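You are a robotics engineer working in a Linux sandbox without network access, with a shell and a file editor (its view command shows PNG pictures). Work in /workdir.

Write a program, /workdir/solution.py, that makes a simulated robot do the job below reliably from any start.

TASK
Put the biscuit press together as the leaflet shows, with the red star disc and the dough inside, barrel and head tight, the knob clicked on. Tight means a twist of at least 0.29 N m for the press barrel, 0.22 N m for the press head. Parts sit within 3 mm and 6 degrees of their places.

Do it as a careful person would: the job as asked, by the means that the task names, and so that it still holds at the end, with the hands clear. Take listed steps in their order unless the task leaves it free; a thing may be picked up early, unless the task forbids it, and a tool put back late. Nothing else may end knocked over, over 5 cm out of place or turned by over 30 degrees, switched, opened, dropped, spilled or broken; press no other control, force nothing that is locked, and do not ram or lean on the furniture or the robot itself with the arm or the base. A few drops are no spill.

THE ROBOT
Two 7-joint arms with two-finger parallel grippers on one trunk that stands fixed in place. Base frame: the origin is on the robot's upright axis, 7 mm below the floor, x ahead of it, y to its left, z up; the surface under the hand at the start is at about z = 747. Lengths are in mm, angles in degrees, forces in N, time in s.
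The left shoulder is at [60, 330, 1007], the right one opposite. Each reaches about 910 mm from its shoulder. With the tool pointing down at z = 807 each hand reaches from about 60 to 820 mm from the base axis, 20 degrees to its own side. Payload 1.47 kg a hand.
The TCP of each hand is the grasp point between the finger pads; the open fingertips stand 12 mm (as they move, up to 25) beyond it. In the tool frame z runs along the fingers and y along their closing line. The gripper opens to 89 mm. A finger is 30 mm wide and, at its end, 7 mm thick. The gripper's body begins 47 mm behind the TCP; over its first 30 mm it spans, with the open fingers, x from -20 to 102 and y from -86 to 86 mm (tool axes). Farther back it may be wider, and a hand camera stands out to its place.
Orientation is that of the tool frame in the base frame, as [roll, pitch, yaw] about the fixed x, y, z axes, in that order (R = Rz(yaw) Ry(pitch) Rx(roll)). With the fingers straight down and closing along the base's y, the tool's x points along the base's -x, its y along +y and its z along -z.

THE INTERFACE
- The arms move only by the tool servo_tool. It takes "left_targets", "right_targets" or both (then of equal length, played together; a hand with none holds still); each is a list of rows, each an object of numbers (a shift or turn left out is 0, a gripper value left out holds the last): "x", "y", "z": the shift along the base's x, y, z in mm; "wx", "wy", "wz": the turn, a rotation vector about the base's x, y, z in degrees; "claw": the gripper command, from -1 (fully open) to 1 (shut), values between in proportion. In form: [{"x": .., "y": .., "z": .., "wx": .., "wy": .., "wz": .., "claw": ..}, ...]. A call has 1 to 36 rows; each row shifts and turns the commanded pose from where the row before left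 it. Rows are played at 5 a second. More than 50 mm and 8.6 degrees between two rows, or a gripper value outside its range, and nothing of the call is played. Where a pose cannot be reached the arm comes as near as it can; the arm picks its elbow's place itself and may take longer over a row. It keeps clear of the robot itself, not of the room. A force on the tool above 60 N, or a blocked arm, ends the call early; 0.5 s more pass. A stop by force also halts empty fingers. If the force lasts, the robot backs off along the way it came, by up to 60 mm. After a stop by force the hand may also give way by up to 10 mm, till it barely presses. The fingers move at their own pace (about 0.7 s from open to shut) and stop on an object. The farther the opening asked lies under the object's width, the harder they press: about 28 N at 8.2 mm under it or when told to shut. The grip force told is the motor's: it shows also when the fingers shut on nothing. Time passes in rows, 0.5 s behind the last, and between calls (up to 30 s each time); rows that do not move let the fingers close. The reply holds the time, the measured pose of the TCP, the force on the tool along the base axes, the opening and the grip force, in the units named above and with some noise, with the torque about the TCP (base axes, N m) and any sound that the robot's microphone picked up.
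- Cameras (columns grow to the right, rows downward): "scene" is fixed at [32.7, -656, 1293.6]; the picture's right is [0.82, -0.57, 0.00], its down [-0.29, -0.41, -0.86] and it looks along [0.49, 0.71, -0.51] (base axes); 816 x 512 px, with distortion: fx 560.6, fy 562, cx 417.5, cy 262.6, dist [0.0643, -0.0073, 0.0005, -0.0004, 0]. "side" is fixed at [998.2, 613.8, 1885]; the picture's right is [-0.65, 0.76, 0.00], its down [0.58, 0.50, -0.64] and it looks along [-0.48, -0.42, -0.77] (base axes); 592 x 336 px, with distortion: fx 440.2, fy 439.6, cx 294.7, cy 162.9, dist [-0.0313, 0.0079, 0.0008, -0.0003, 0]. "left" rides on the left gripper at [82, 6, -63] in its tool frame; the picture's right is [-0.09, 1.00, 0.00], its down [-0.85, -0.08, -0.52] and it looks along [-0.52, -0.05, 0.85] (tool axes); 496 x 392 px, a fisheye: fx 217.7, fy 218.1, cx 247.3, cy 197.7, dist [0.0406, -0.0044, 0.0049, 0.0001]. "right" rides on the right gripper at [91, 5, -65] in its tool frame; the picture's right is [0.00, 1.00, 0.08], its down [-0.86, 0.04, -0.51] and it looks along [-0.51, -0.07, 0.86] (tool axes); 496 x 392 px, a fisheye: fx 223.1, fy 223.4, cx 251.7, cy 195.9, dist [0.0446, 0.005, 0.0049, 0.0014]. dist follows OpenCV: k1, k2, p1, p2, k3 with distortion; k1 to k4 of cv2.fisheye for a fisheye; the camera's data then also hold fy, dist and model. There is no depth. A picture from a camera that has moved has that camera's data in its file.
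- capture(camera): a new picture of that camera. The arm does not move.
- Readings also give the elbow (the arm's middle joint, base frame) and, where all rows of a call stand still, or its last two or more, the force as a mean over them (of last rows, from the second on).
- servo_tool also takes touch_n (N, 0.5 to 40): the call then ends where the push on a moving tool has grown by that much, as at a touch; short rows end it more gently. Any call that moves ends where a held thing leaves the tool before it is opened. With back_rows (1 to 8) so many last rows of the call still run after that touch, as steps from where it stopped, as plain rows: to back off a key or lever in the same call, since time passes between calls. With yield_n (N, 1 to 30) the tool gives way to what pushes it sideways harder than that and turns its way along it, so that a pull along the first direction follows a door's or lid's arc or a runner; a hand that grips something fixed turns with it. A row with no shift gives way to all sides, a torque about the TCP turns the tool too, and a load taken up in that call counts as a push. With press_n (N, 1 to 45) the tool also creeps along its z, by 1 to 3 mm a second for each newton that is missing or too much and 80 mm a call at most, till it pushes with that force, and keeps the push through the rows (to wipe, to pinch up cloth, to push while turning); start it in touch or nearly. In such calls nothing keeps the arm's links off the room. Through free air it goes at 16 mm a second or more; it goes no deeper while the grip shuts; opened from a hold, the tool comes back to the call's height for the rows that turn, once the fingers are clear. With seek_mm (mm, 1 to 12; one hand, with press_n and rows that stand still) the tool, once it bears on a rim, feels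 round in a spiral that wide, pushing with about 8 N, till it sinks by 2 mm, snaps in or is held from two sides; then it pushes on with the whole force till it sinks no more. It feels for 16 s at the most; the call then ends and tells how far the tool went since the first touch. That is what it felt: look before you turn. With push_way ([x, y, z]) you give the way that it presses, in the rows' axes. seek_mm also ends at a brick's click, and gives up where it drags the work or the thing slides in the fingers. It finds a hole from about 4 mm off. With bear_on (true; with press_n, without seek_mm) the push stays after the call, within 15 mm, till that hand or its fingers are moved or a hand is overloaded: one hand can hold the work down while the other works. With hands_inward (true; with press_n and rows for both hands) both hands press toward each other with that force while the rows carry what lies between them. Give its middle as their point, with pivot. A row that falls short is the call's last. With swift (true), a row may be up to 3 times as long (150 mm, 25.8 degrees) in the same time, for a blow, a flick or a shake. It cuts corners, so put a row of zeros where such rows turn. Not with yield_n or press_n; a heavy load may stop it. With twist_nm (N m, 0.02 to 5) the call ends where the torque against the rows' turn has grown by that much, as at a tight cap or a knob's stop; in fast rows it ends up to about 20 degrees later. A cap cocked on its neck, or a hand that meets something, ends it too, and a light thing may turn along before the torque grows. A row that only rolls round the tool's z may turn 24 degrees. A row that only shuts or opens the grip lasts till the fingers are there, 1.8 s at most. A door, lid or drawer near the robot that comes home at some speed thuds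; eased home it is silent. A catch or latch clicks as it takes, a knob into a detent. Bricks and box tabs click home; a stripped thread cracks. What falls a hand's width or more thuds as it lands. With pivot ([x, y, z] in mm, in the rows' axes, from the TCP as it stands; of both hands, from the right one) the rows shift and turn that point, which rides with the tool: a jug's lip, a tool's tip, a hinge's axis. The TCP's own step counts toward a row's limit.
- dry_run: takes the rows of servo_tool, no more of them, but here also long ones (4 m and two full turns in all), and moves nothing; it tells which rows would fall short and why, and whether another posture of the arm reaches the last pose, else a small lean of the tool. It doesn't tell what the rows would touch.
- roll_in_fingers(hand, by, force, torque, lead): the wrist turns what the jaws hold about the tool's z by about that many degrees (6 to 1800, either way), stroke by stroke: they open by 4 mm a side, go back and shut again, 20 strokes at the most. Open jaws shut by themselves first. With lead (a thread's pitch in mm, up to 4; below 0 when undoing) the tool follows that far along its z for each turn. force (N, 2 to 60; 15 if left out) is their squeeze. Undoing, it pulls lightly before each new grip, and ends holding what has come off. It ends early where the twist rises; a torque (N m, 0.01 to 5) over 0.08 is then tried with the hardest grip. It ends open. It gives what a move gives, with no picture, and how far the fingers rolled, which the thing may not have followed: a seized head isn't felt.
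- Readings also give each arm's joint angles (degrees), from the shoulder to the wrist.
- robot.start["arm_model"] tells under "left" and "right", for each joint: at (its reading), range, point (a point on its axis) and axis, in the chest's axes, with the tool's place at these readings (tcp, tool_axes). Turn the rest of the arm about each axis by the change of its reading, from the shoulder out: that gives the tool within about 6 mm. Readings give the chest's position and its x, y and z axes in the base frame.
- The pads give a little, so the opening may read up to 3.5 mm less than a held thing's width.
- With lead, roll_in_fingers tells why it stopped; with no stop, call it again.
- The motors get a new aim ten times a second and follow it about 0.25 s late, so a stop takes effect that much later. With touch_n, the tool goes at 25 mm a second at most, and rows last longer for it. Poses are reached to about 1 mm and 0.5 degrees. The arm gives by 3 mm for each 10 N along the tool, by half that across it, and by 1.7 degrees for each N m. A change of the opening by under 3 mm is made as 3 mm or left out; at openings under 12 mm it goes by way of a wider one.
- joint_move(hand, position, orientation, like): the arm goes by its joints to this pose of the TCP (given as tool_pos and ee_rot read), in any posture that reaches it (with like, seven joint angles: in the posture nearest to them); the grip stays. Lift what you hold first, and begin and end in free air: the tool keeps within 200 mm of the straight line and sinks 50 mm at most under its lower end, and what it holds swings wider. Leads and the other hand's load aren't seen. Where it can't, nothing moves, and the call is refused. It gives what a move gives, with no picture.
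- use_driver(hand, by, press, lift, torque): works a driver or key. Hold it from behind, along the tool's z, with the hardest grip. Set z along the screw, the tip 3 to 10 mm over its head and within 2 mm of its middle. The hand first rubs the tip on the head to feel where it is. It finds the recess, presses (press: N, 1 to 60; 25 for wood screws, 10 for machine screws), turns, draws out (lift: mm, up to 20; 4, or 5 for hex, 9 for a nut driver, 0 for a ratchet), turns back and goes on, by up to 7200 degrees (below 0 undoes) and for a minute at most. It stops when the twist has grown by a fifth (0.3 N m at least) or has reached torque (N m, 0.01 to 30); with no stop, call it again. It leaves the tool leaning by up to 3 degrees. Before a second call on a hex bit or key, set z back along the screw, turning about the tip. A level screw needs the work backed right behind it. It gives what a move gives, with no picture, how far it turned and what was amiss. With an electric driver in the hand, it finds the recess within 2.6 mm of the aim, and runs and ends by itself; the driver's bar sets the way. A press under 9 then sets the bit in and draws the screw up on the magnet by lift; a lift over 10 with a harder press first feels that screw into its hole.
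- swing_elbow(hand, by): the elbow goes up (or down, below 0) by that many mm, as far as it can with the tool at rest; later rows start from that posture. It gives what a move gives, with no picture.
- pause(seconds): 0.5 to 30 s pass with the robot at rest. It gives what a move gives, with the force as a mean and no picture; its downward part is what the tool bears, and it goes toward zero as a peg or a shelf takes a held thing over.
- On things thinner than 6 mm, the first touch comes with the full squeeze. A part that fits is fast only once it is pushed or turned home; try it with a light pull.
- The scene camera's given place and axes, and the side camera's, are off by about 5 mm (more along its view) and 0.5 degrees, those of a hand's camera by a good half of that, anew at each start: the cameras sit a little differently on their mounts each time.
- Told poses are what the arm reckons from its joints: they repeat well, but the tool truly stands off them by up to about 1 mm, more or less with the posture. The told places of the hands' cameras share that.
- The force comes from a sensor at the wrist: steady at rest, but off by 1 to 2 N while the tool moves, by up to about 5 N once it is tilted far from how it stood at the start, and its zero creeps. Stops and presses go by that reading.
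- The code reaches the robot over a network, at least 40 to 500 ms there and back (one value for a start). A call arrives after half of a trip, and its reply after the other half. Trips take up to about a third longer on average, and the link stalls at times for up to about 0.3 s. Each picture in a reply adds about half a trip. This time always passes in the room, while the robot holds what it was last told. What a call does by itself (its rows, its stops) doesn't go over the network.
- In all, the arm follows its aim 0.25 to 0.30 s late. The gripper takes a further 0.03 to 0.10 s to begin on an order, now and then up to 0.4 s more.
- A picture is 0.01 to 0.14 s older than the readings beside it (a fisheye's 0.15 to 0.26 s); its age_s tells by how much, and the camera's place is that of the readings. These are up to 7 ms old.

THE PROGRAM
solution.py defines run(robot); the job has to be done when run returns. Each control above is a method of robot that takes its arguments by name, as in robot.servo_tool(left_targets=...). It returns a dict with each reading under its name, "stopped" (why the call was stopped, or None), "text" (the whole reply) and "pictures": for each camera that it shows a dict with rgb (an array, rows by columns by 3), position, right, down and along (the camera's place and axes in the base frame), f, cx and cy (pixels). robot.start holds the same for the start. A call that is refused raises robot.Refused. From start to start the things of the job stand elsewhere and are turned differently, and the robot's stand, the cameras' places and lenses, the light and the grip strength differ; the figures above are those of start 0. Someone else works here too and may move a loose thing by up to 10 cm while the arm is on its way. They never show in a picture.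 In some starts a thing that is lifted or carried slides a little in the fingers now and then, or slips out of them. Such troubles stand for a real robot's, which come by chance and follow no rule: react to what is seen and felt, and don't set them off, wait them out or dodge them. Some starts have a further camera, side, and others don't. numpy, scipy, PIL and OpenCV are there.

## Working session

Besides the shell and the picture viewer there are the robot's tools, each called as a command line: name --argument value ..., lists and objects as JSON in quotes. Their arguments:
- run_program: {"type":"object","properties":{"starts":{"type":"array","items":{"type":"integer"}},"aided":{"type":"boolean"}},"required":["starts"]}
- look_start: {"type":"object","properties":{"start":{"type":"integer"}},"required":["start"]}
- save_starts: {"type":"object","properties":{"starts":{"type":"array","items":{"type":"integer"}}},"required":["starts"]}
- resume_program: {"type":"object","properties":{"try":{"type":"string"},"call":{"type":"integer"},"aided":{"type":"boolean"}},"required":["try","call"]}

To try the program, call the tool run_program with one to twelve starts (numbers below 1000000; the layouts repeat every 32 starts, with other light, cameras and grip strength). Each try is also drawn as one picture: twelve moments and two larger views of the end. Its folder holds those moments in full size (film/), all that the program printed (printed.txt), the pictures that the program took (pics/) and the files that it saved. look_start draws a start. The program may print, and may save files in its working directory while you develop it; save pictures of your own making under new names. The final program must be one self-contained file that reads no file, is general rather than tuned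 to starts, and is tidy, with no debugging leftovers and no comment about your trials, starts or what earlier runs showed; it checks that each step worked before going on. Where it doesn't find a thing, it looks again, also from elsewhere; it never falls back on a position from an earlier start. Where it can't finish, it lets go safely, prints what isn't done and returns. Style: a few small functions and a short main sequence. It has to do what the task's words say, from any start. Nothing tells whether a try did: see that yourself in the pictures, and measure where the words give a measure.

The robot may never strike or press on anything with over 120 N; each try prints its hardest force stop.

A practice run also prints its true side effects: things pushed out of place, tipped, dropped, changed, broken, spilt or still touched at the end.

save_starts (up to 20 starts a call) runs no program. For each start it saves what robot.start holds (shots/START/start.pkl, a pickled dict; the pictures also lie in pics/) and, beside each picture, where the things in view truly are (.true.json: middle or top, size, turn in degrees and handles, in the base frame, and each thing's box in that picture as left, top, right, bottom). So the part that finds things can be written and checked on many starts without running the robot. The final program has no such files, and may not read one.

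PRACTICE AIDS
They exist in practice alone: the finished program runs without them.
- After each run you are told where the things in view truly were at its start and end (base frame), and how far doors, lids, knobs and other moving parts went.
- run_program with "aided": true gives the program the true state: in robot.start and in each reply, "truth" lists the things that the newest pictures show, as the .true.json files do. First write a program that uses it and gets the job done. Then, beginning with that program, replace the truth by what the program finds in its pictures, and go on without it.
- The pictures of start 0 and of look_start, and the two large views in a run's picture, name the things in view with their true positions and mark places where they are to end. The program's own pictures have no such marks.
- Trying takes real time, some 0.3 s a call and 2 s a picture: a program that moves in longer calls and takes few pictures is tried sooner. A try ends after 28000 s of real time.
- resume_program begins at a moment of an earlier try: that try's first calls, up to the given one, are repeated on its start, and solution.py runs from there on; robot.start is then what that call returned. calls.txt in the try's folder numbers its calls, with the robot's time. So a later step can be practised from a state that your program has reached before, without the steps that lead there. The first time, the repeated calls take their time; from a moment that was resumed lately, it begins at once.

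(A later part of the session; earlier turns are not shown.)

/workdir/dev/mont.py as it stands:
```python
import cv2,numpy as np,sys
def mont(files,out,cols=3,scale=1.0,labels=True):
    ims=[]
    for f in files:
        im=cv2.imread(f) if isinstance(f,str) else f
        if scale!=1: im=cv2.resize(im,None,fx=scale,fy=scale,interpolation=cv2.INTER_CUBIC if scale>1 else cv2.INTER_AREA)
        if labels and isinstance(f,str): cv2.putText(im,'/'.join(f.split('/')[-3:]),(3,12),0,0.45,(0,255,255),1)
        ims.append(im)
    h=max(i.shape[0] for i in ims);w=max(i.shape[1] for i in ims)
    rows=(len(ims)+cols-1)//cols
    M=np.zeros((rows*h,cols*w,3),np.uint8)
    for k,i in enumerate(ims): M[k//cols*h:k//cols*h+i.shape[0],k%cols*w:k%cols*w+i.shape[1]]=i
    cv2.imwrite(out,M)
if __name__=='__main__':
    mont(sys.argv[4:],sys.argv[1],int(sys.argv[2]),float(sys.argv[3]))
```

View /workdir/v/m1.png

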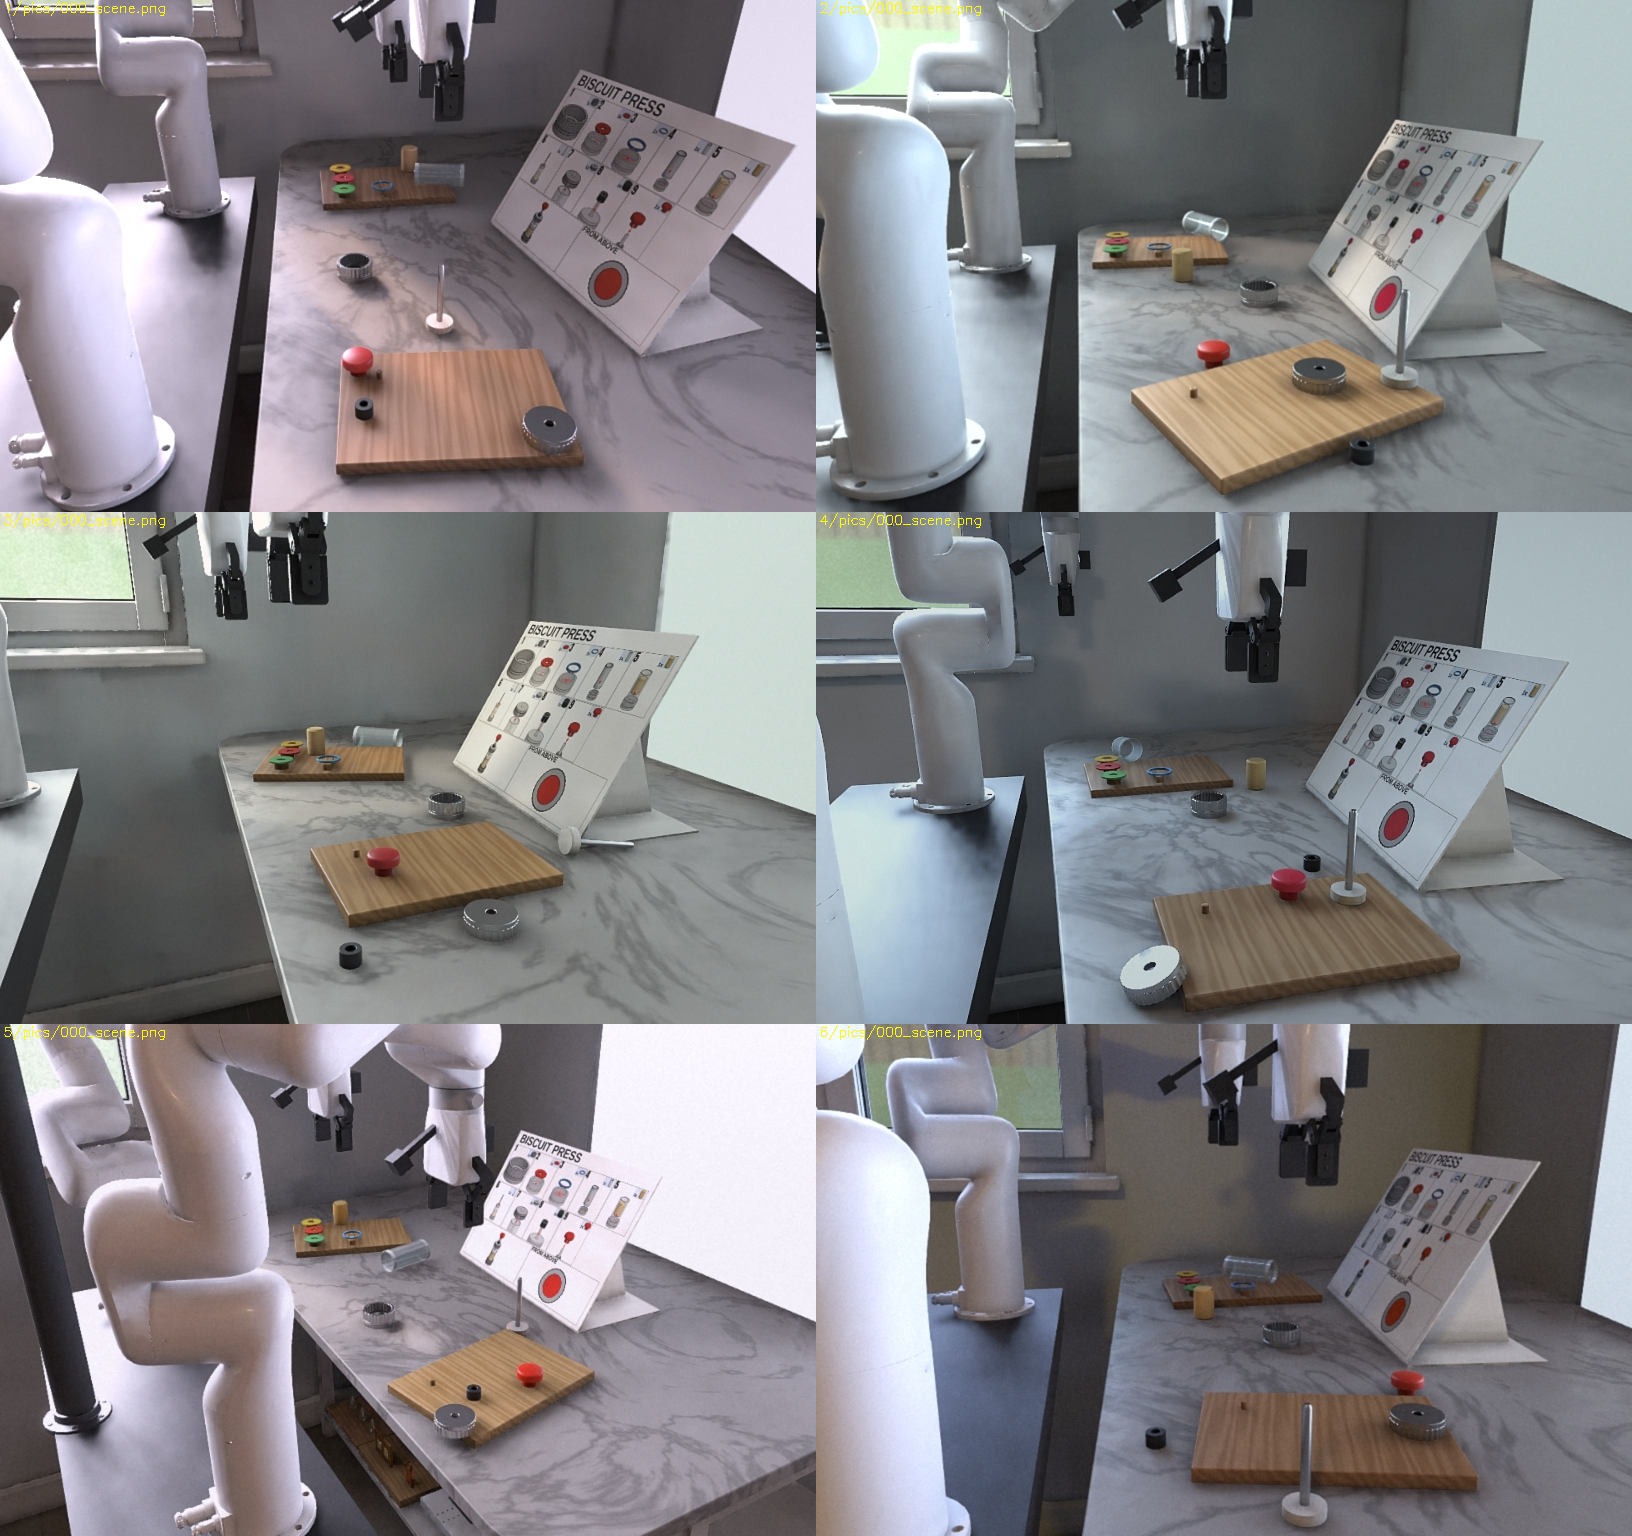

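View /workdir/v/m2.png

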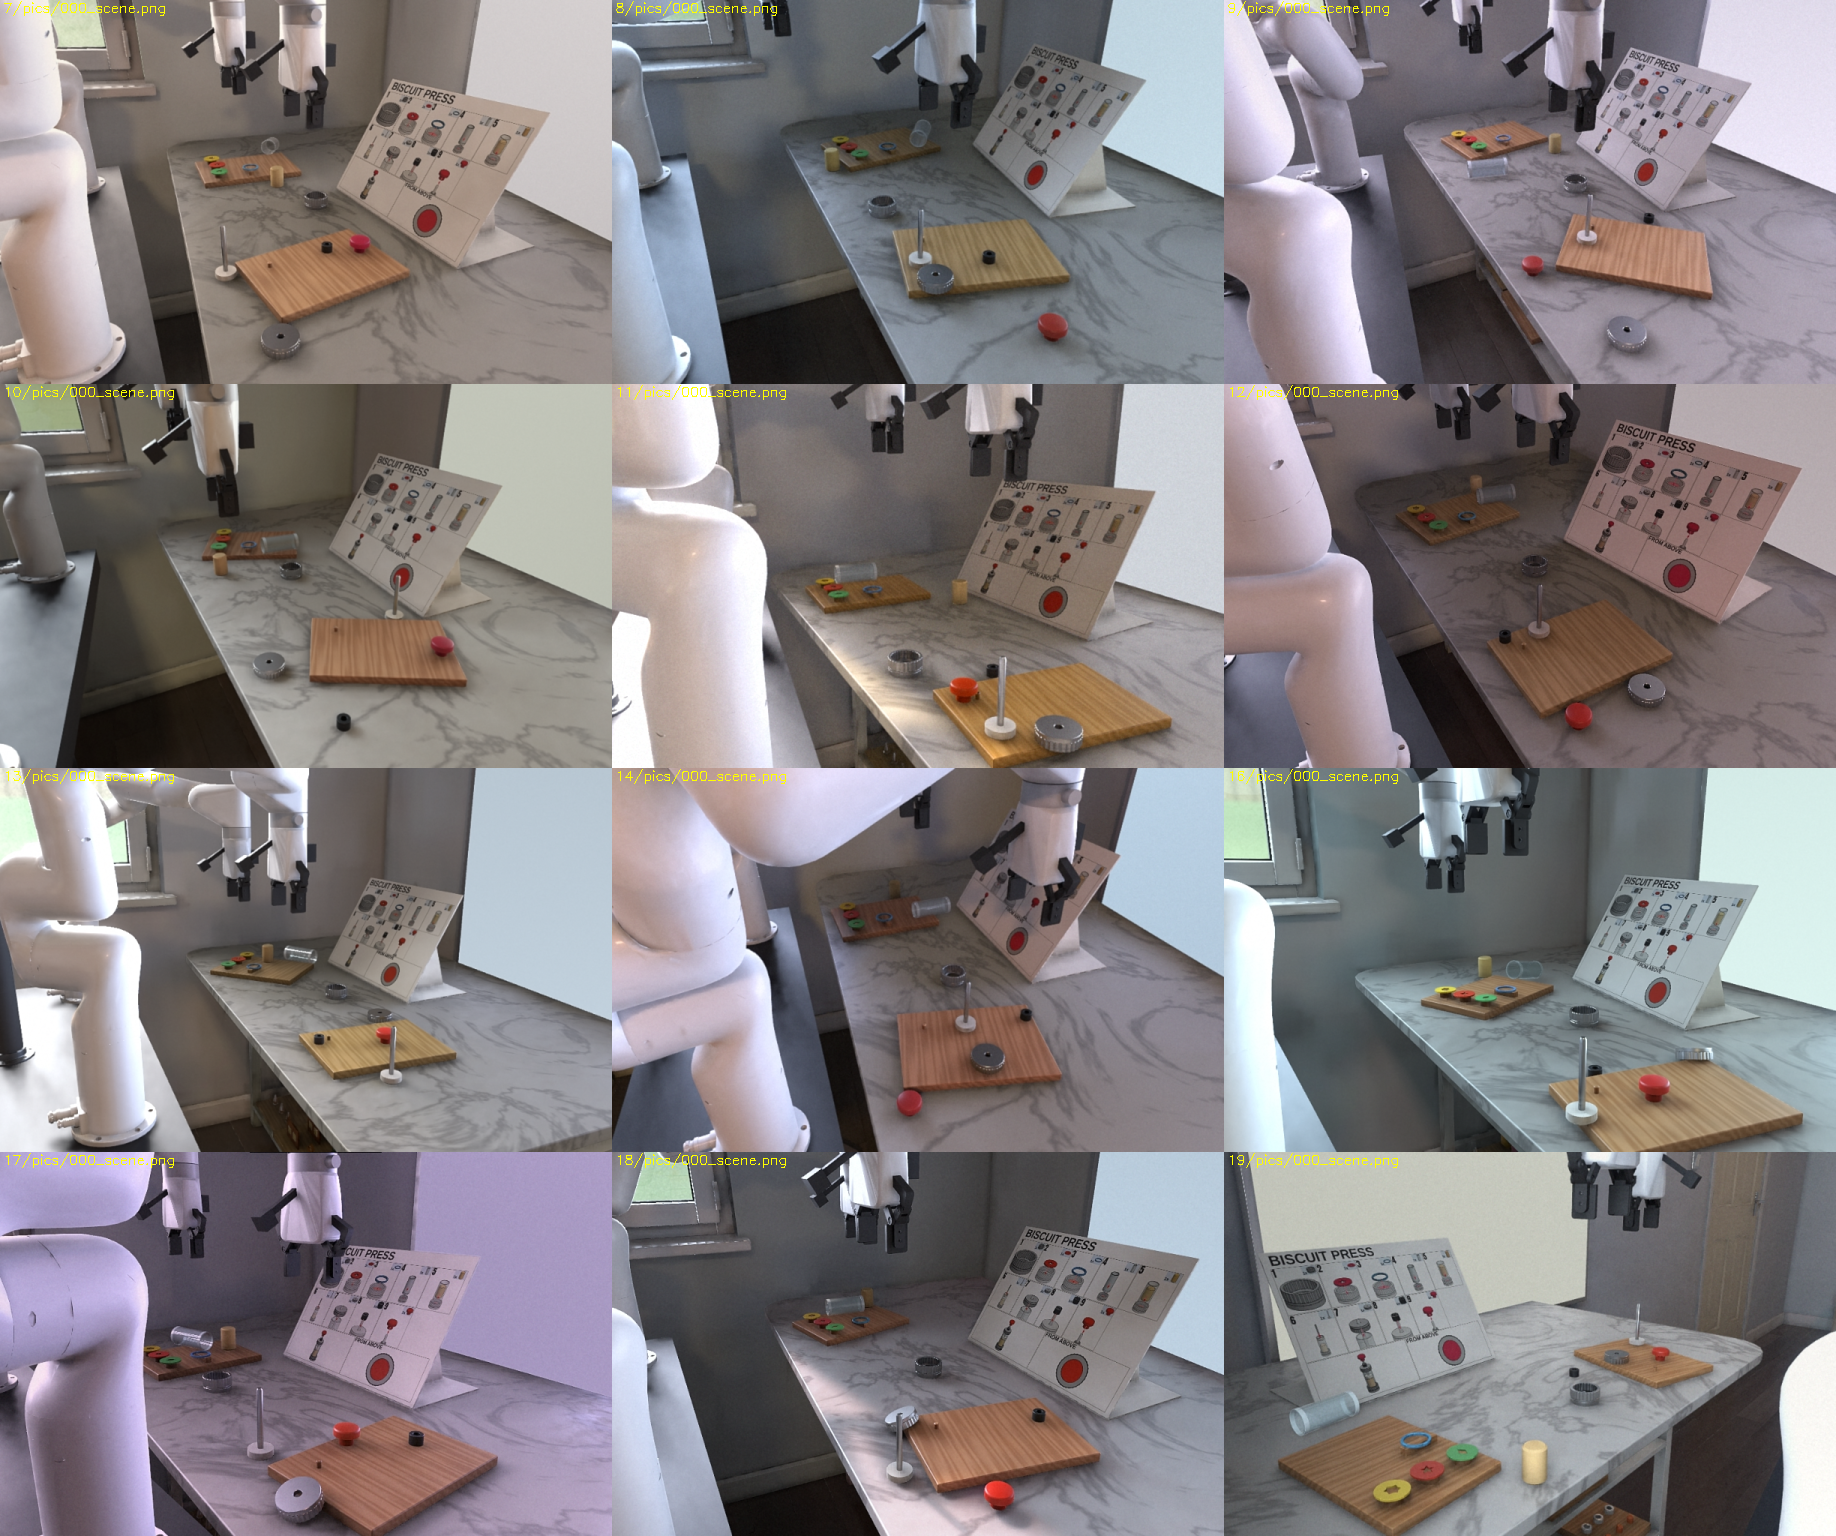

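save_starts --starts '[20,21,22,23,24,25,26,27,28,29,30,31,47,32,35,36]'

```text
shots/20: start.pkl, pics/000_scene.true.json, pics/000_right.true.json, pics/000_left.true.json, pics/000_side.true.json
shots/21: start.pkl, pics/000_scene.true.json, pics/000_right.true.json, pics/000_left.true.json, pics/000_side.true.json
shots/22: start.pkl, pics/000_scene.true.json, pics/000_right.true.json, pics/000_left.true.json, pics/000_side.true.json
shots/23: start.pkl, pics/000_scene.true.json, pics/000_right.true.json, pics/000_left.true.json, pics/000_side.true.json
shots/24: start.pkl, pics/000_scene.true.json, pics/000_right.true.json, pics/000_left.true.json, pics/000_side.true.json
start 25: the simulator could not run this start; take another
shots/26: start.pkl, pics/000_scene.true.json, pics/000_right.true.json, pics/000_left.true.json, pics/000_side.true.json
shots/27: start.pkl, pics/000_scene.true.json, pics/000_right.true.json, pics/000_left.true.json, pics/000_side.true.json
shots/28: start.pkl, pics/000_scene.true.json, pics/000_right.true.json, pics/000_left.true.json, pics/000_side.true.json
shots/29: start.pkl, pics/000_scene.true.json, pics/000_right.true.json, pics/000_left.true.json, pics/000_side.true.json
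shots/30: start.pkl, pics/000_scene.true.json, pics/000_right.true.json, pics/000_left.true.json, pics/000_side.true.json
shots/31: start.pkl, pics/000_scene.true.json, pics/000_right.true.json, pics/000_left.true.json, pics/000_side.true.json
shots/47: start.pkl, pics/000_scene.true.json, pics/000_right.true.json, pics/000_left.true.json, pics/000_side.true.json
shots/32: start.pkl, pics/000_scene.true.json, pics/000_right.true.json, pics/000_left.true.json, pics/000_side.true.json
shots/35: start.pkl, pics/000_scene.true.json, pics/000_right.true.json, pics/000_left.true.json, pics/000_side.true.json
shots/36: start.pkl, pics/000_scene.true.json, pics/000_right.true.json, pics/000_left.true.json, pics/000_side.true.json
```

```bash
cd /workdir; cat > dev/truths.py <<'E'
import json,glob,os
def truth(s):
    d={}
    for f in glob.glob(f'/workdir/shots/{s}/pics/*.true.json'):
        for t in json.load(open(f))['things']: d[t['name']]=t
    return d
def starts(): return sorted(int(x) for x in os.listdir('/workdir/shots'))
E
python3 - <<'E'
import sys; sys.path.insert(0,'dev')
from truths import *
for s in starts():
    if s<20 and s not in (0,3,4): continue
    d=truth(s)
    o=f'{s:2d} '
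    for n,k in [('press foot ring','foot'),('star disc','star'),('press barrel','bar'),('dough log','dough'),('plunger','plu'),('press head','head'),('stop collar','col'),('plunger knob','knob'),('biscuit press leaflet','leaf')]:
        if n in d:
            t=d[n]; o+=f"{k} {int(t['centre'][0])},{int(t['centre'][1])}"+(f" t{t['tilt']} y{int(t['yaw'])}" if t['tilt'] else '')+' | '
    print(o)
E
```

```text
 0 foot 552,163 | star 404,450 | bar 588,226 t90 y-76 | dough 293,334 t90 y128 | plu 422,-217 | head 454,-103 | col 537,-320 | knob 362,-323 | leaf 753,-5 | 
 3 foot 677,10 | star 517,354 | bar 719,429 t90 y-41 | dough 572,372 | plu 797,-187 t99 y68 | head 578,-294 | col 433,-298 | knob 512,-170 | 
 4 foot 463,168 | star 318,374 | bar 362,497 t101 y140 | dough 572,278 | plu 545,-179 | head 318,-276 t19 y29 | col 547,-67 | knob 482,-161 | leaf 747,47 | 
20 foot 531,170 | star 430,431 | bar 509,315 t90 y-164 | dough 392,297 | plu 505,-109 | head 346,-163 | col 664,-130 | knob 637,-366 t60 y174 | leaf 842,96 | 
21 foot 554,-5 | star 283,249 | bar 381,374 t102 y97 | dough 470,136 | plu 458,-450 | head 318,-374 | col 508,-444 | knob 575,-202 | leaf 729,-56 | 
22 foot 691,5 | star 527,263 | bar 610,285 t90 y-71 | dough 608,112 | plu 565,-359 | head 595,-415 | col 668,-351 | knob 364,-333 | leaf 865,-166 | 
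23 foot 443,-198 | star 408,221 | bar 592,316 t90 y-29 | dough 673,200 t90 y95 | plu 628,-354 | head 582,-536 t18 y76 | col 452,-341 | knob 328,-273 | 
24 foot 504,33 | star 461,263 | bar 596,283 t90 y-158 | dough 715,134 | plu 704,-358 | head 600,-396 | col 632,-235 | knob 551,-257 | 
26 foot 564,66 | star 372,352 | bar 696,302 t90 y-145 | dough 661,370 | plu 416,-124 | head 594,-287 t29 y4 | col 524,-162 | knob 639,-230 | 
27 foot 488,-50 | star 466,276 | bar 653,108 t102 y19 | dough 646,238 | plu 485,-286 | head 500,-533 | col 329,-331 | knob 330,-269 | 
28 foot 580,101 | star 362,321 | bar 518,400 t90 y-152 | dough 444,199 | plu 513,-291 | head 651,-329 | col 407,-277 | knob 570,-187 | 
29 foot 444,-143 | star 360,225 | bar 502,131 t90 y20 | dough 436,294 | plu 563,-218 | head 526,-328 | col 633,-352 | knob 462,-250 | 
30 foot 540,-4 | star 418,272 | bar 484,346 t90 y-171 | dough 525,155 t90 y13 | plu 559,-411 | head 672,-296 | col 602,-232 | knob 487,-271 | 
31 foot 417,287 | star 280,460 | bar 539,474 t80 y-57 | dough 338,496 | plu 453,-124 | head 546,-293 t29 y167 | col 302,-271 | knob 346,-45 | leaf 702,37 | 
32 foot 552,162 | star 404,450 | bar 585,225 t90 y-77 | dough 297,336 t90 y128 | plu 422,-217 | head 454,-103 | col 537,-320 | knob 362,-323 | leaf 753,-5 | 
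35 foot 677,10 | star 517,354 | bar 719,429 t90 y-41 | dough 572,372 | plu 792,-180 t99 y73 | head 578,-294 | col 433,-298 | knob 512,-170 | 
36 foot 463,168 | star 318,374 | bar 361,510 t99 y145 | dough 572,278 | plu 545,-179 | head 322,-276 t22 y24 | col 547,-67 | knob 482,-161 | leaf 747,47 | 
47 foot 604,54 | star 354,466 | bar 423,328 t99 y-172 | dough 318,424 | plu 488,-24 | head 614,-194 | col 581,-85 | knob 419,-224 | leaf 764,300 | 
```

```bash
cd /workdir; python3 dev/mont.py v/m2.png 3 0.75 shots/{20,21,22,23,24,26,27,28,29,30,31,47}/pics/000_scene.png
cat > solution.py <<'E'
import numpy as np
from scipy.spatial.transform import Rotation as Ro
def pose(r,h): return np.array(r[h+'_tool_pos'],float), Ro.from_euler('xyz',r[h+'_ee_rot'],degrees=True)
def move(robot,st,h,p,R=None,claw=None):
    p0,R0=pose(st[0],h)
    R=R0 if R is None else R
    d=np.array(p)-p0; w=(R*R0.inv()).as_rotvec(degrees=True)
    n=int(max(np.linalg.norm(d)/40,np.linalg.norm(w)/8))+1
    row=dict(zip(['x','y','z','wx','wy','wz'],map(float,np.r_[d,w]/n)))
    if claw is not None: row['claw']=claw
    st[0]=robot.servo_tool(**{h+'_targets':[row]*n})
    return st[0]
def run(robot):
    st=[robot.start]
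    print(dir(robot))
    down=Ro.from_euler('xyz',[180,0,180],degrees=True)
    R=Ro.from_euler('y',-25,degrees=True)*down
    r=move(robot,st,'right',[560,-5,1070],R)
    print(r['text']); print(list(r.keys()), list(r['pictures'].keys()))
    r=robot.capture(camera='right'); print(r['text']); print(list(r.keys()))
    for y in (-130,-20,100):
      for x,z in ((650,1000),(610,930)):
        move(robot,st,'right',[x,y,z],R)
        robot.capture(camera='right')
    move(robot,st,'right',[450,-100,950],down)
    for p in ([454,-103,830],[454,-103,930],[422,-217,930],[362,-323,930],[362,-323,830],[537,-320,830],[537,-320,950]):
        move(robot,st,'right',p,down)
        robot.capture(camera='right')
    move(robot,st,'left',[400,550,1030],down)
    for p in ([520,163,950],[530,163,840],[550,226,850],[473,385,850],[404,400,850],[400,400,1000],[400,-100,1000]):
        r=move(robot,st,'right',p,down); print(r['right_tool_pos'],r['stopped'])
        robot.capture(camera='right')
    r=robot.dry_run(left_targets=[dict(x=0,y=-200,z=-200),dict(x=600)])
    print(r)
E
```

```text
(no output)
```

View /workdir/v/m2.png

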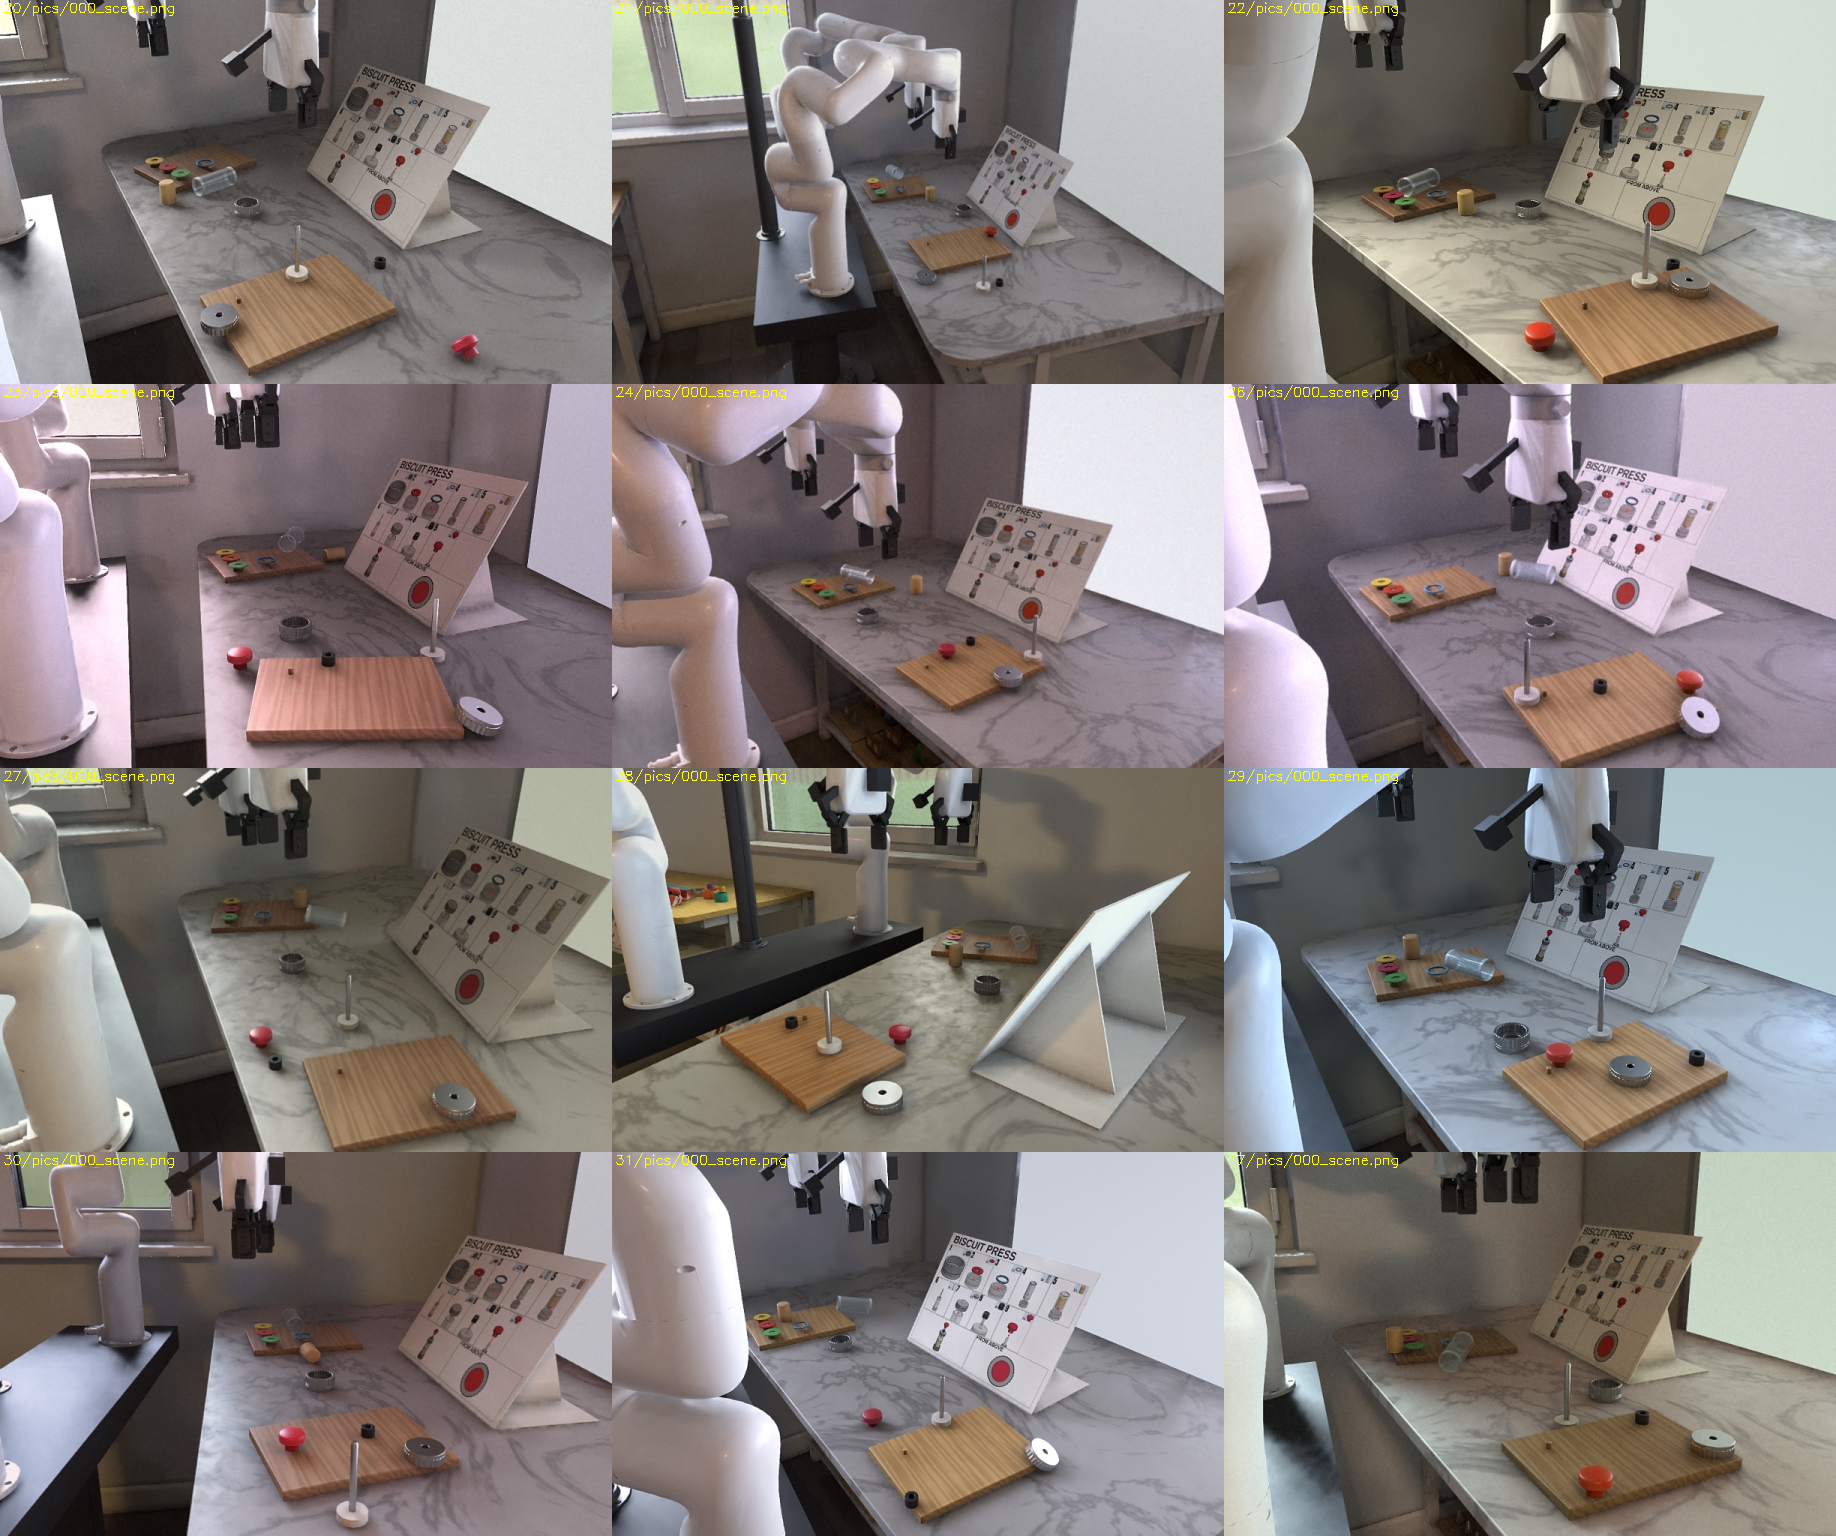

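run_program --starts '[0]' --aided true

```text
start 0: the program ran to its end; ended at 47 s after 45 calls; force stops 0; side effects: none; picture: runs/003_start0/film.png
truly, at the start (base frame, mm): press foot ring middle [552.0, 163.0, 760.0], turned 147.0 degrees; star disc middle [404.0, 450.0, 777.0], turned 91.0 degrees; sealing ring middle [473.0, 385.0, 776.0], turned 90.0 degrees; dough log middle [293.0, 334.0, 764.0], turned 128.0 degrees; plunger middle [422.0, -217.0, 813.0], turned 36.0 degrees; stop collar middle [537.0, -320.0, 770.0], turned -61.0 degrees; press barrel middle [588.0, 226.0, 769.0], turned -76.0 degrees; press head middle [454.0, -103.0, 755.0], turned -13.0 degrees; plunger knob middle [362.0, -323.0, 761.0], turned 165.0 degrees; diamond disc middle [391.0, 392.0, 777.0], turned -105.0 degrees; disc stand middle [492.0, 427.0, 761.0], turned -105.0 degrees; plunger stand middle [436.0, -228.0, 759.0], turned -106.0 degrees; flower disc middle [423.0, 508.0, 777.0], turned -105.0 degrees; biscuit press leaflet middle [753.0, -5.0, 879.0], turned -91.0 degrees
truly, at the end (base frame, mm): press foot ring middle [552.0, 163.0, 760.0], turned 147.0 degrees; star disc middle [404.0, 450.0, 777.0], turned 91.0 degrees; sealing ring middle [473.0, 385.0, 776.0], turned 90.0 degrees; dough log middle [293.0, 334.0, 764.0], turned 128.0 degrees; plunger middle [422.0, -217.0, 813.0], turned 36.0 degrees; stop collar middle [537.0, -320.0, 770.0], turned -61.0 degrees; press barrel middle [588.0, 226.0, 769.0], turned -76.0 degrees; press head middle [454.0, -103.0, 755.0], turned -13.0 degrees; plunger knob middle [362.0, -323.0, 761.0], turned 165.0 degrees; flower disc middle [423.0, 508.0, 777.0], turned -105.0 degrees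; plunger stand middle [436.0, -228.0, 759.0], turned -106.0 degrees; diamond disc middle [391.0, 392.0, 777.0], turned -105.0 degrees; disc stand middle [492.0, 427.0, 761.0], turned -105.0 degrees; biscuit press leaflet middle [753.0, -5.0, 879.0], turned -91.0 degrees
7, 73.0, 949.4] None
[523.7, 73.0, 949.5] None
[523.3, 74.4, 949.3] None
[400.2, -100.4, 1000.0] None
{'stopped': None, 'text': 'left hand would fall short: row 2 (row 2: joint 1 at its end (1 is at the shoulder); short by 219.0 mm and 0.0 degrees; no clear posture reaches the last pose from here)', 'left hand would fall short': 'row 2 (row 2: joint 1 at its end (1 is at the shoulder); short by 219.0 mm and 0.0 degrees; no clear posture reaches the last pose from here)', 'truth': [{'name': 'press foot ring', 'centre': [552.0, 163.0, 760.0], 'size': [56.0, 56.0, 27.0], 'yaw': 147.0, 'tilt': 0, 'foot_top_z': [747.0, 774.0]}, {'name': 'star disc', 'centre': [404.0, 450.0, 777.0], 'size': [45.0, 45.0, 3.0], 'yaw': 91.0, 'tilt': 0, 'foot_top_z': [776.0, 779.0]}, {'name': 'sealing ring', 'centre': [473.0, 385.0, 776.0], 'size': [45.0, 45.0, 4.0], 'yaw': 90.0, 'tilt': 0, 'foot_top_z': [774.0, 778.0]}, {'name': 'dough log', 'centre': [293.0, 334.0, 764.0], 'size': [35.0, 35.0, 53.0], 'yaw': 128.0, 'tilt': 90, 'foot_top_z': [740.0, 788.0]}, {'name': 'plunger', 'centre': [422.0, -217.0, 813.0], 'size': [38.0, 38.0, 102.0], 'yaw': 36.0, 'tilt': 0, 'foot_top_z': [762.0, 864.0]}, {'name': 'stop collar', 'centre': [537.0, -320.0, 770.0], 'size': [21.0, 21.0, 15.0], 'yaw': -61.0, 'tilt': 0, 'foot_top_z': [762.0, 778.0]}, {'name': 'press barrel', 'centre': [588.0, 226.0, 769.0], 'size': [45.0, 45.0, 101.0], 'yaw': -76.0, 'tilt': 90, 'foot_top_z': [739.0, 800.0]}, {'name': 'press head', 'centre': [454.0, -103.0, 755.0],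 'size': [55.0, 55.0, 17.0], 'yaw': -13.0, 'tilt': 0, 'foot_top_z': [747.0, 764.0]}, {'name': 'plunger knob', 'centre': [362.0, -323.0, 761.0], 'size': [39.0, 39.0, 28.0], 'yaw': 165.0, 'tilt': 0, 'foot_top_z': [747.0, 775.0]}, {'name': 'flower disc', 'centre': [423.0, 508.0, 777.0], 'size': [45.0, 45.0, 3.0], 'yaw': -105.0, 'tilt': 0, 'foot_top_z': [776.0, 779.0]}, {'name': 'plunger stand', 'centre': [436.0, -228.0, 759.0], 'size': [183.0, 260.0, 25.0], 'yaw': -106.0, 'tilt': 0, 'foot_top_z': [747.0, 772.0]}, {'name': 'diamond disc', 'centre': [391.0, 392.0, 777.0], 'size': [45.0, 45.0, 3.0], 'yaw': -105.0, 'tilt': 0, 'foot_top_z': [776.0, 779.0]}, {'name': 'disc stand', 'centre': [492.0, 427.0, 761.0], 'size': [190.0, 266.0, 29.0], 'yaw': -105.0, 'tilt': 0, 'foot_top_z': [747.0, 776.0]}, {'name': 'biscuit press leaflet', 'centre': [753.0, -5.0, 879.0], 'size': [420.0, 193.0, 265.0], 'yaw': -91.0, 'tilt': 0, 'foot_top_z': [747.0, 1012.0]}], 'pictures': {}}
```

```bash
cd /workdir; ls runs/003_start0 runs/003_start0/pics | head -150 | tr '\n' ' '; cut -c1-400 runs/003_start0/printed.txt | head -60; head -20 runs/003_start0/calls.txt | cut -c1-200
```

```text
runs/003_start0: calls.txt film film.png pics printed.txt solution.py  runs/003_start0/pics: 000_left.json 000_left.png 000_right.json 000_right.png 000_scene.json 000_scene.png 000_side.json 000_side.png 002_right.json 002_right.png 004_right.json 004_right.png 007_right.json 007_right.png 009_right.json 009_right.png 011_right.json 011_right.png 014_right.json 014_right.png 016_right.json 016_right.png 020_right.json 020_right.png 022_right.json 022_right.png 024_right.json 024_right.png 027_right.json 027_right.png 029_right.json 029_right.png 031_right.json 031_right.png 034_right.json 034_right.png 038_right.json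 038_right.png 040_right.json 040_right.png 042_right.json 042_right.png 044_right.json 044_right.png 047_right.json 047_right.png 049_right.json 049_right.png 051_right.json 051_right.png ['Refused', '__class__', '__copy__', '__deepcopy__', '__delattr__', '__dict__', '__dir__', '__doc__', '__eq__', '__firstlineno__', '__format__', '__ge__', '__getattr__', '__getattribute__', '__getstate__', '__gt__', '__hash__', '__init__', '__init_subclass__', '__le__', '__lt__', '__module__', '__ne__', '__new__', '__reduce__', '__reduce_ex__', '__repr__', '__setattr__', '__sizeof__', '__static_at
time_s: 1.9
left_tool_pos: [426.3, 322.0, 1031.8]
left_ee_rot: [179.9, -0.1, -179.9]
left_ft_force: [0.0, -0.1, 0.1]
left_moment: [0.01, 0.0, 0.0]
left_opening: 88.8
left_gripper_force: 0.2
left_joint angles: [-61.2, -36.7, 48.2, 126.3, 26.7, 81.2, 156.3]
left_elbow: [23.0, 182.1, 1263.0]
right_tool_pos: [559.9, -4.5, 1069.9]
right_ee_rot: [-179.8, 24.9, 179.9]
right_ft_force: [0.0, -0.2, -0.1]
right_moment: [0.01, 0.0, 0.02]
right_opening: 88.8
right_gripper_force: 0.0
right_joint angles: [43.7, 7.6, -6.2, 98.3, -17.5, 55.4, -134.6]
right_elbow: [128.9, -270.8, 1290.0]
right joints allow a turn about the tool's z of: [310.0, -40.0]
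chest position: [-0.1, 0.1, 1007.0]
chest axes: [[1.0, 0.0, 0.0], [0.0, 1.0, 0.0], [0.0, 0.0, 1.0]]
['stopped', 'text', 'time_s', 'left_tool_pos', 'left_ee_rot', 'left_ft_force', 'left_moment', 'left_opening', 'left_gripper_force', 'left_joint angles', 'left_elbow', 'right_tool_pos', 'right_ee_rot', 'right_ft_force', 'right_moment', 'right_opening', 'right_gripper_force', 'right_joint angles', 'right_elbow', "right joints allow a turn about the tool's z of", 'chest position', 'chest axes', 'trut
taken
['stopped', 'text', 'taken', 'truth', 'pictures']
[522.7, 72.9, 950.4] None
[523.5, 73.2, 949.4] None
[523.7, 73.0, 949.5] None
[523.7, 73.0, 949.4] None
[523.7, 73.0, 949.5] None
[523.3, 74.4, 949.3] None
[400.2, -100.4, 1000.0] None
{'stopped': None, 'text': 'left hand would fall short: row 2 (row 2: joint 1 at its end (1 is at the shoulder); short by 219.0 mm and 0.0 degrees; no clear posture reaches the last pose from here)', 'left hand would fall short': 'row 2 (row 2: joint 1 at its end (1 is at the shoulder); short by 219.0 mm and 0.0 degrees; no clear posture reaches the last pose from here)', 'truth': [{'name': 'press 
1 1.9 s servo_tool
2 2.2 s capture
3 4.1 s servo_tool
4 4.3 s capture
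5 5.9 s servo_tool
6 6.2 s capture
7 7.9 s servo_tool
8 8.2 s capture
9 9.6 s servo_tool
10 9.8 s capture
11 11.5 s servo_tool
12 11.7 s capture
13 13.4 s servo_tool
14 13.6 s capture
15 16.0 s servo_tool
16 17.4 s servo_tool
17 17.6 s capture
18 19.1 s servo_tool
19 19.3 s capture
20 21.6 s servo_tool
```

```bash
cd /workdir; cat > dev/cam.py <<'E'
import numpy as np,cv2,json
def load(f):
    c=json.load(open(f.replace('.png','.json')))
    for k in('position','right','down','along','dist'): c[k]=np.array(c[k],float)
    c['rgb']=cv2.imread(f)[:,:,::-1].copy()
    return c
def proj(c,P):
    d=np.asarray(P,float)-c['position']
    x,y,z=d@c['right'],d@c['down'],d@c['along']
    k=c['dist']
    if c['model']=='fisheye':
        r=np.hypot(x,y)+1e-9; t=np.arctan2(r,z); t2=t*t
        s=t*(1+t2*(k[0]+t2*(k[1]+t2*(k[2]+t2*k[3]))))/r
        u,v=x*s,y*s
    else:
        x,y=x/z,y/z; r2=x*x+y*y; s=1+r2*(k[0]+r2*(k[1]+r2*k[4]))
        u=x*s+2*k[2]*x*y+k[3]*(r2+2*x*x); v=y*s+k[2]*(r2+2*y*y)+2*k[3]*x*y
    return np.stack([c['f']*u+c['cx'],c['fy']*v+c['cy']],-1)
def plane(c,o,ex,ey,w,h,res):
    a,b=np.meshgrid((np.arange(w)-w/2+.5)*res,(np.arange(h)-h/2+.5)*res)
    P=np.array(o)+a[...,None]*np.array(ex)+b[...,None]*np.array(ey)
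    m=proj(c,P).astype(np.float32)
    return cv2.remap(c['rgb'],m[...,0],m[...,1],cv2.INTER_CUBIC)
def zoom(c,o,size,n=300):
    d=np.array(o)-c['position']; d/=np.linalg.norm(d)
    ex=np.cross(d,[0,0,1.]); ex/=np.linalg.norm(ex); ey=np.cross(d,ex)
    return plane(c,o,ex,ey,n,n,size/n)[:,:,::-1].copy()
E
python3 - <<'E'
import sys; sys.path.insert(0,'dev')
from cam import *; from mont import mont
d='runs/003_start0/pics/'
ims=[cv2.rotate(cv2.resize(cv2.imread(d+f'{k}_right.png'),None,fx=1.5,fy=1.5,interpolation=cv2.INTER_CUBIC),cv2.ROTATE_180)[100:] for k in ('014','009','004','016','011','007')]
ims=[np.clip(i*1.5,0,255).astype(np.uint8)[:,50:-50] for i in ims]
mont(ims,'v/a.png',3)
E
```

```text
(no output)
```

View /workdir/v/a.png

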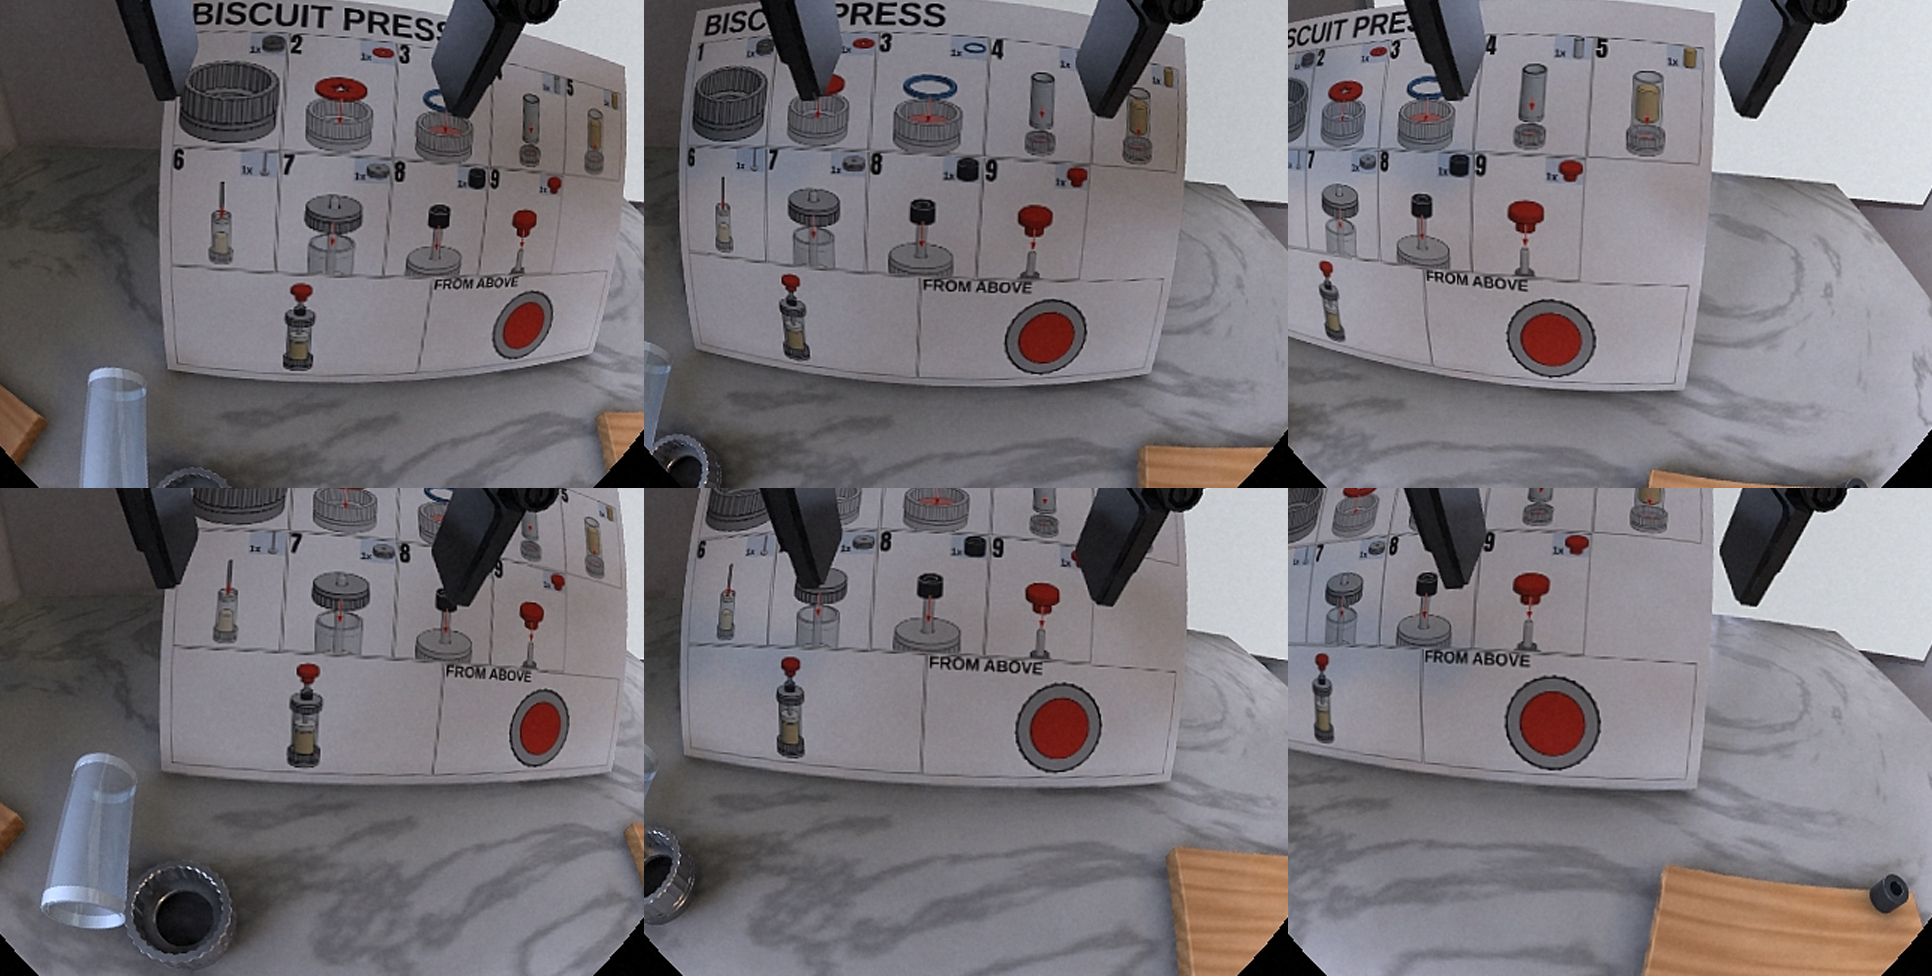

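```bash
cd /workdir; python3 - <<'E'
import sys; sys.path.insert(0,'dev')
from cam import *; from mont import mont
d='runs/003_start0/pics/'
L=[('020',[454,-103,755],90),('022',[454,-103,755],90),('020',[422,-217,813],140),('024',[422,-217,813],120),('029',[362,-323,761],70),('031',[537,-320,770],50),('016',[552,163,760],90),('016',[588,226,769],140),('038',[552,163,760],90),('038',[588,226,769],140),('031',[362,-323,761],70),('029',[422,-217,813],140)]
ims=[np.clip(zoom(load(d+k+'_right.png'),o,s,300)*1.4,0,255).astype(np.uint8) for k,o,s in L]
ims.append(zoom(load('shots/19/pics/000_scene.png'),[595,200,771],80))
ims.append(zoom(load('shots/19/pics/000_scene.png'),[520,252,773],80))
ims.append(zoom(load('shots/19/pics/000_scene.png'),[799,208,765],130))
ims.append(zoom(load('shots/2/pics/000_scene.png'),[366,-206,759],60))
ims.append(zoom(load('shots/20/pics/000_scene.png'),[637,-366,759],70))
ims.append(zoom(load('shots/3/pics/000_scene.png'),[571,278,763],160))
mont(ims,'v/a.png',6)
E
```

```text
(no output)
```

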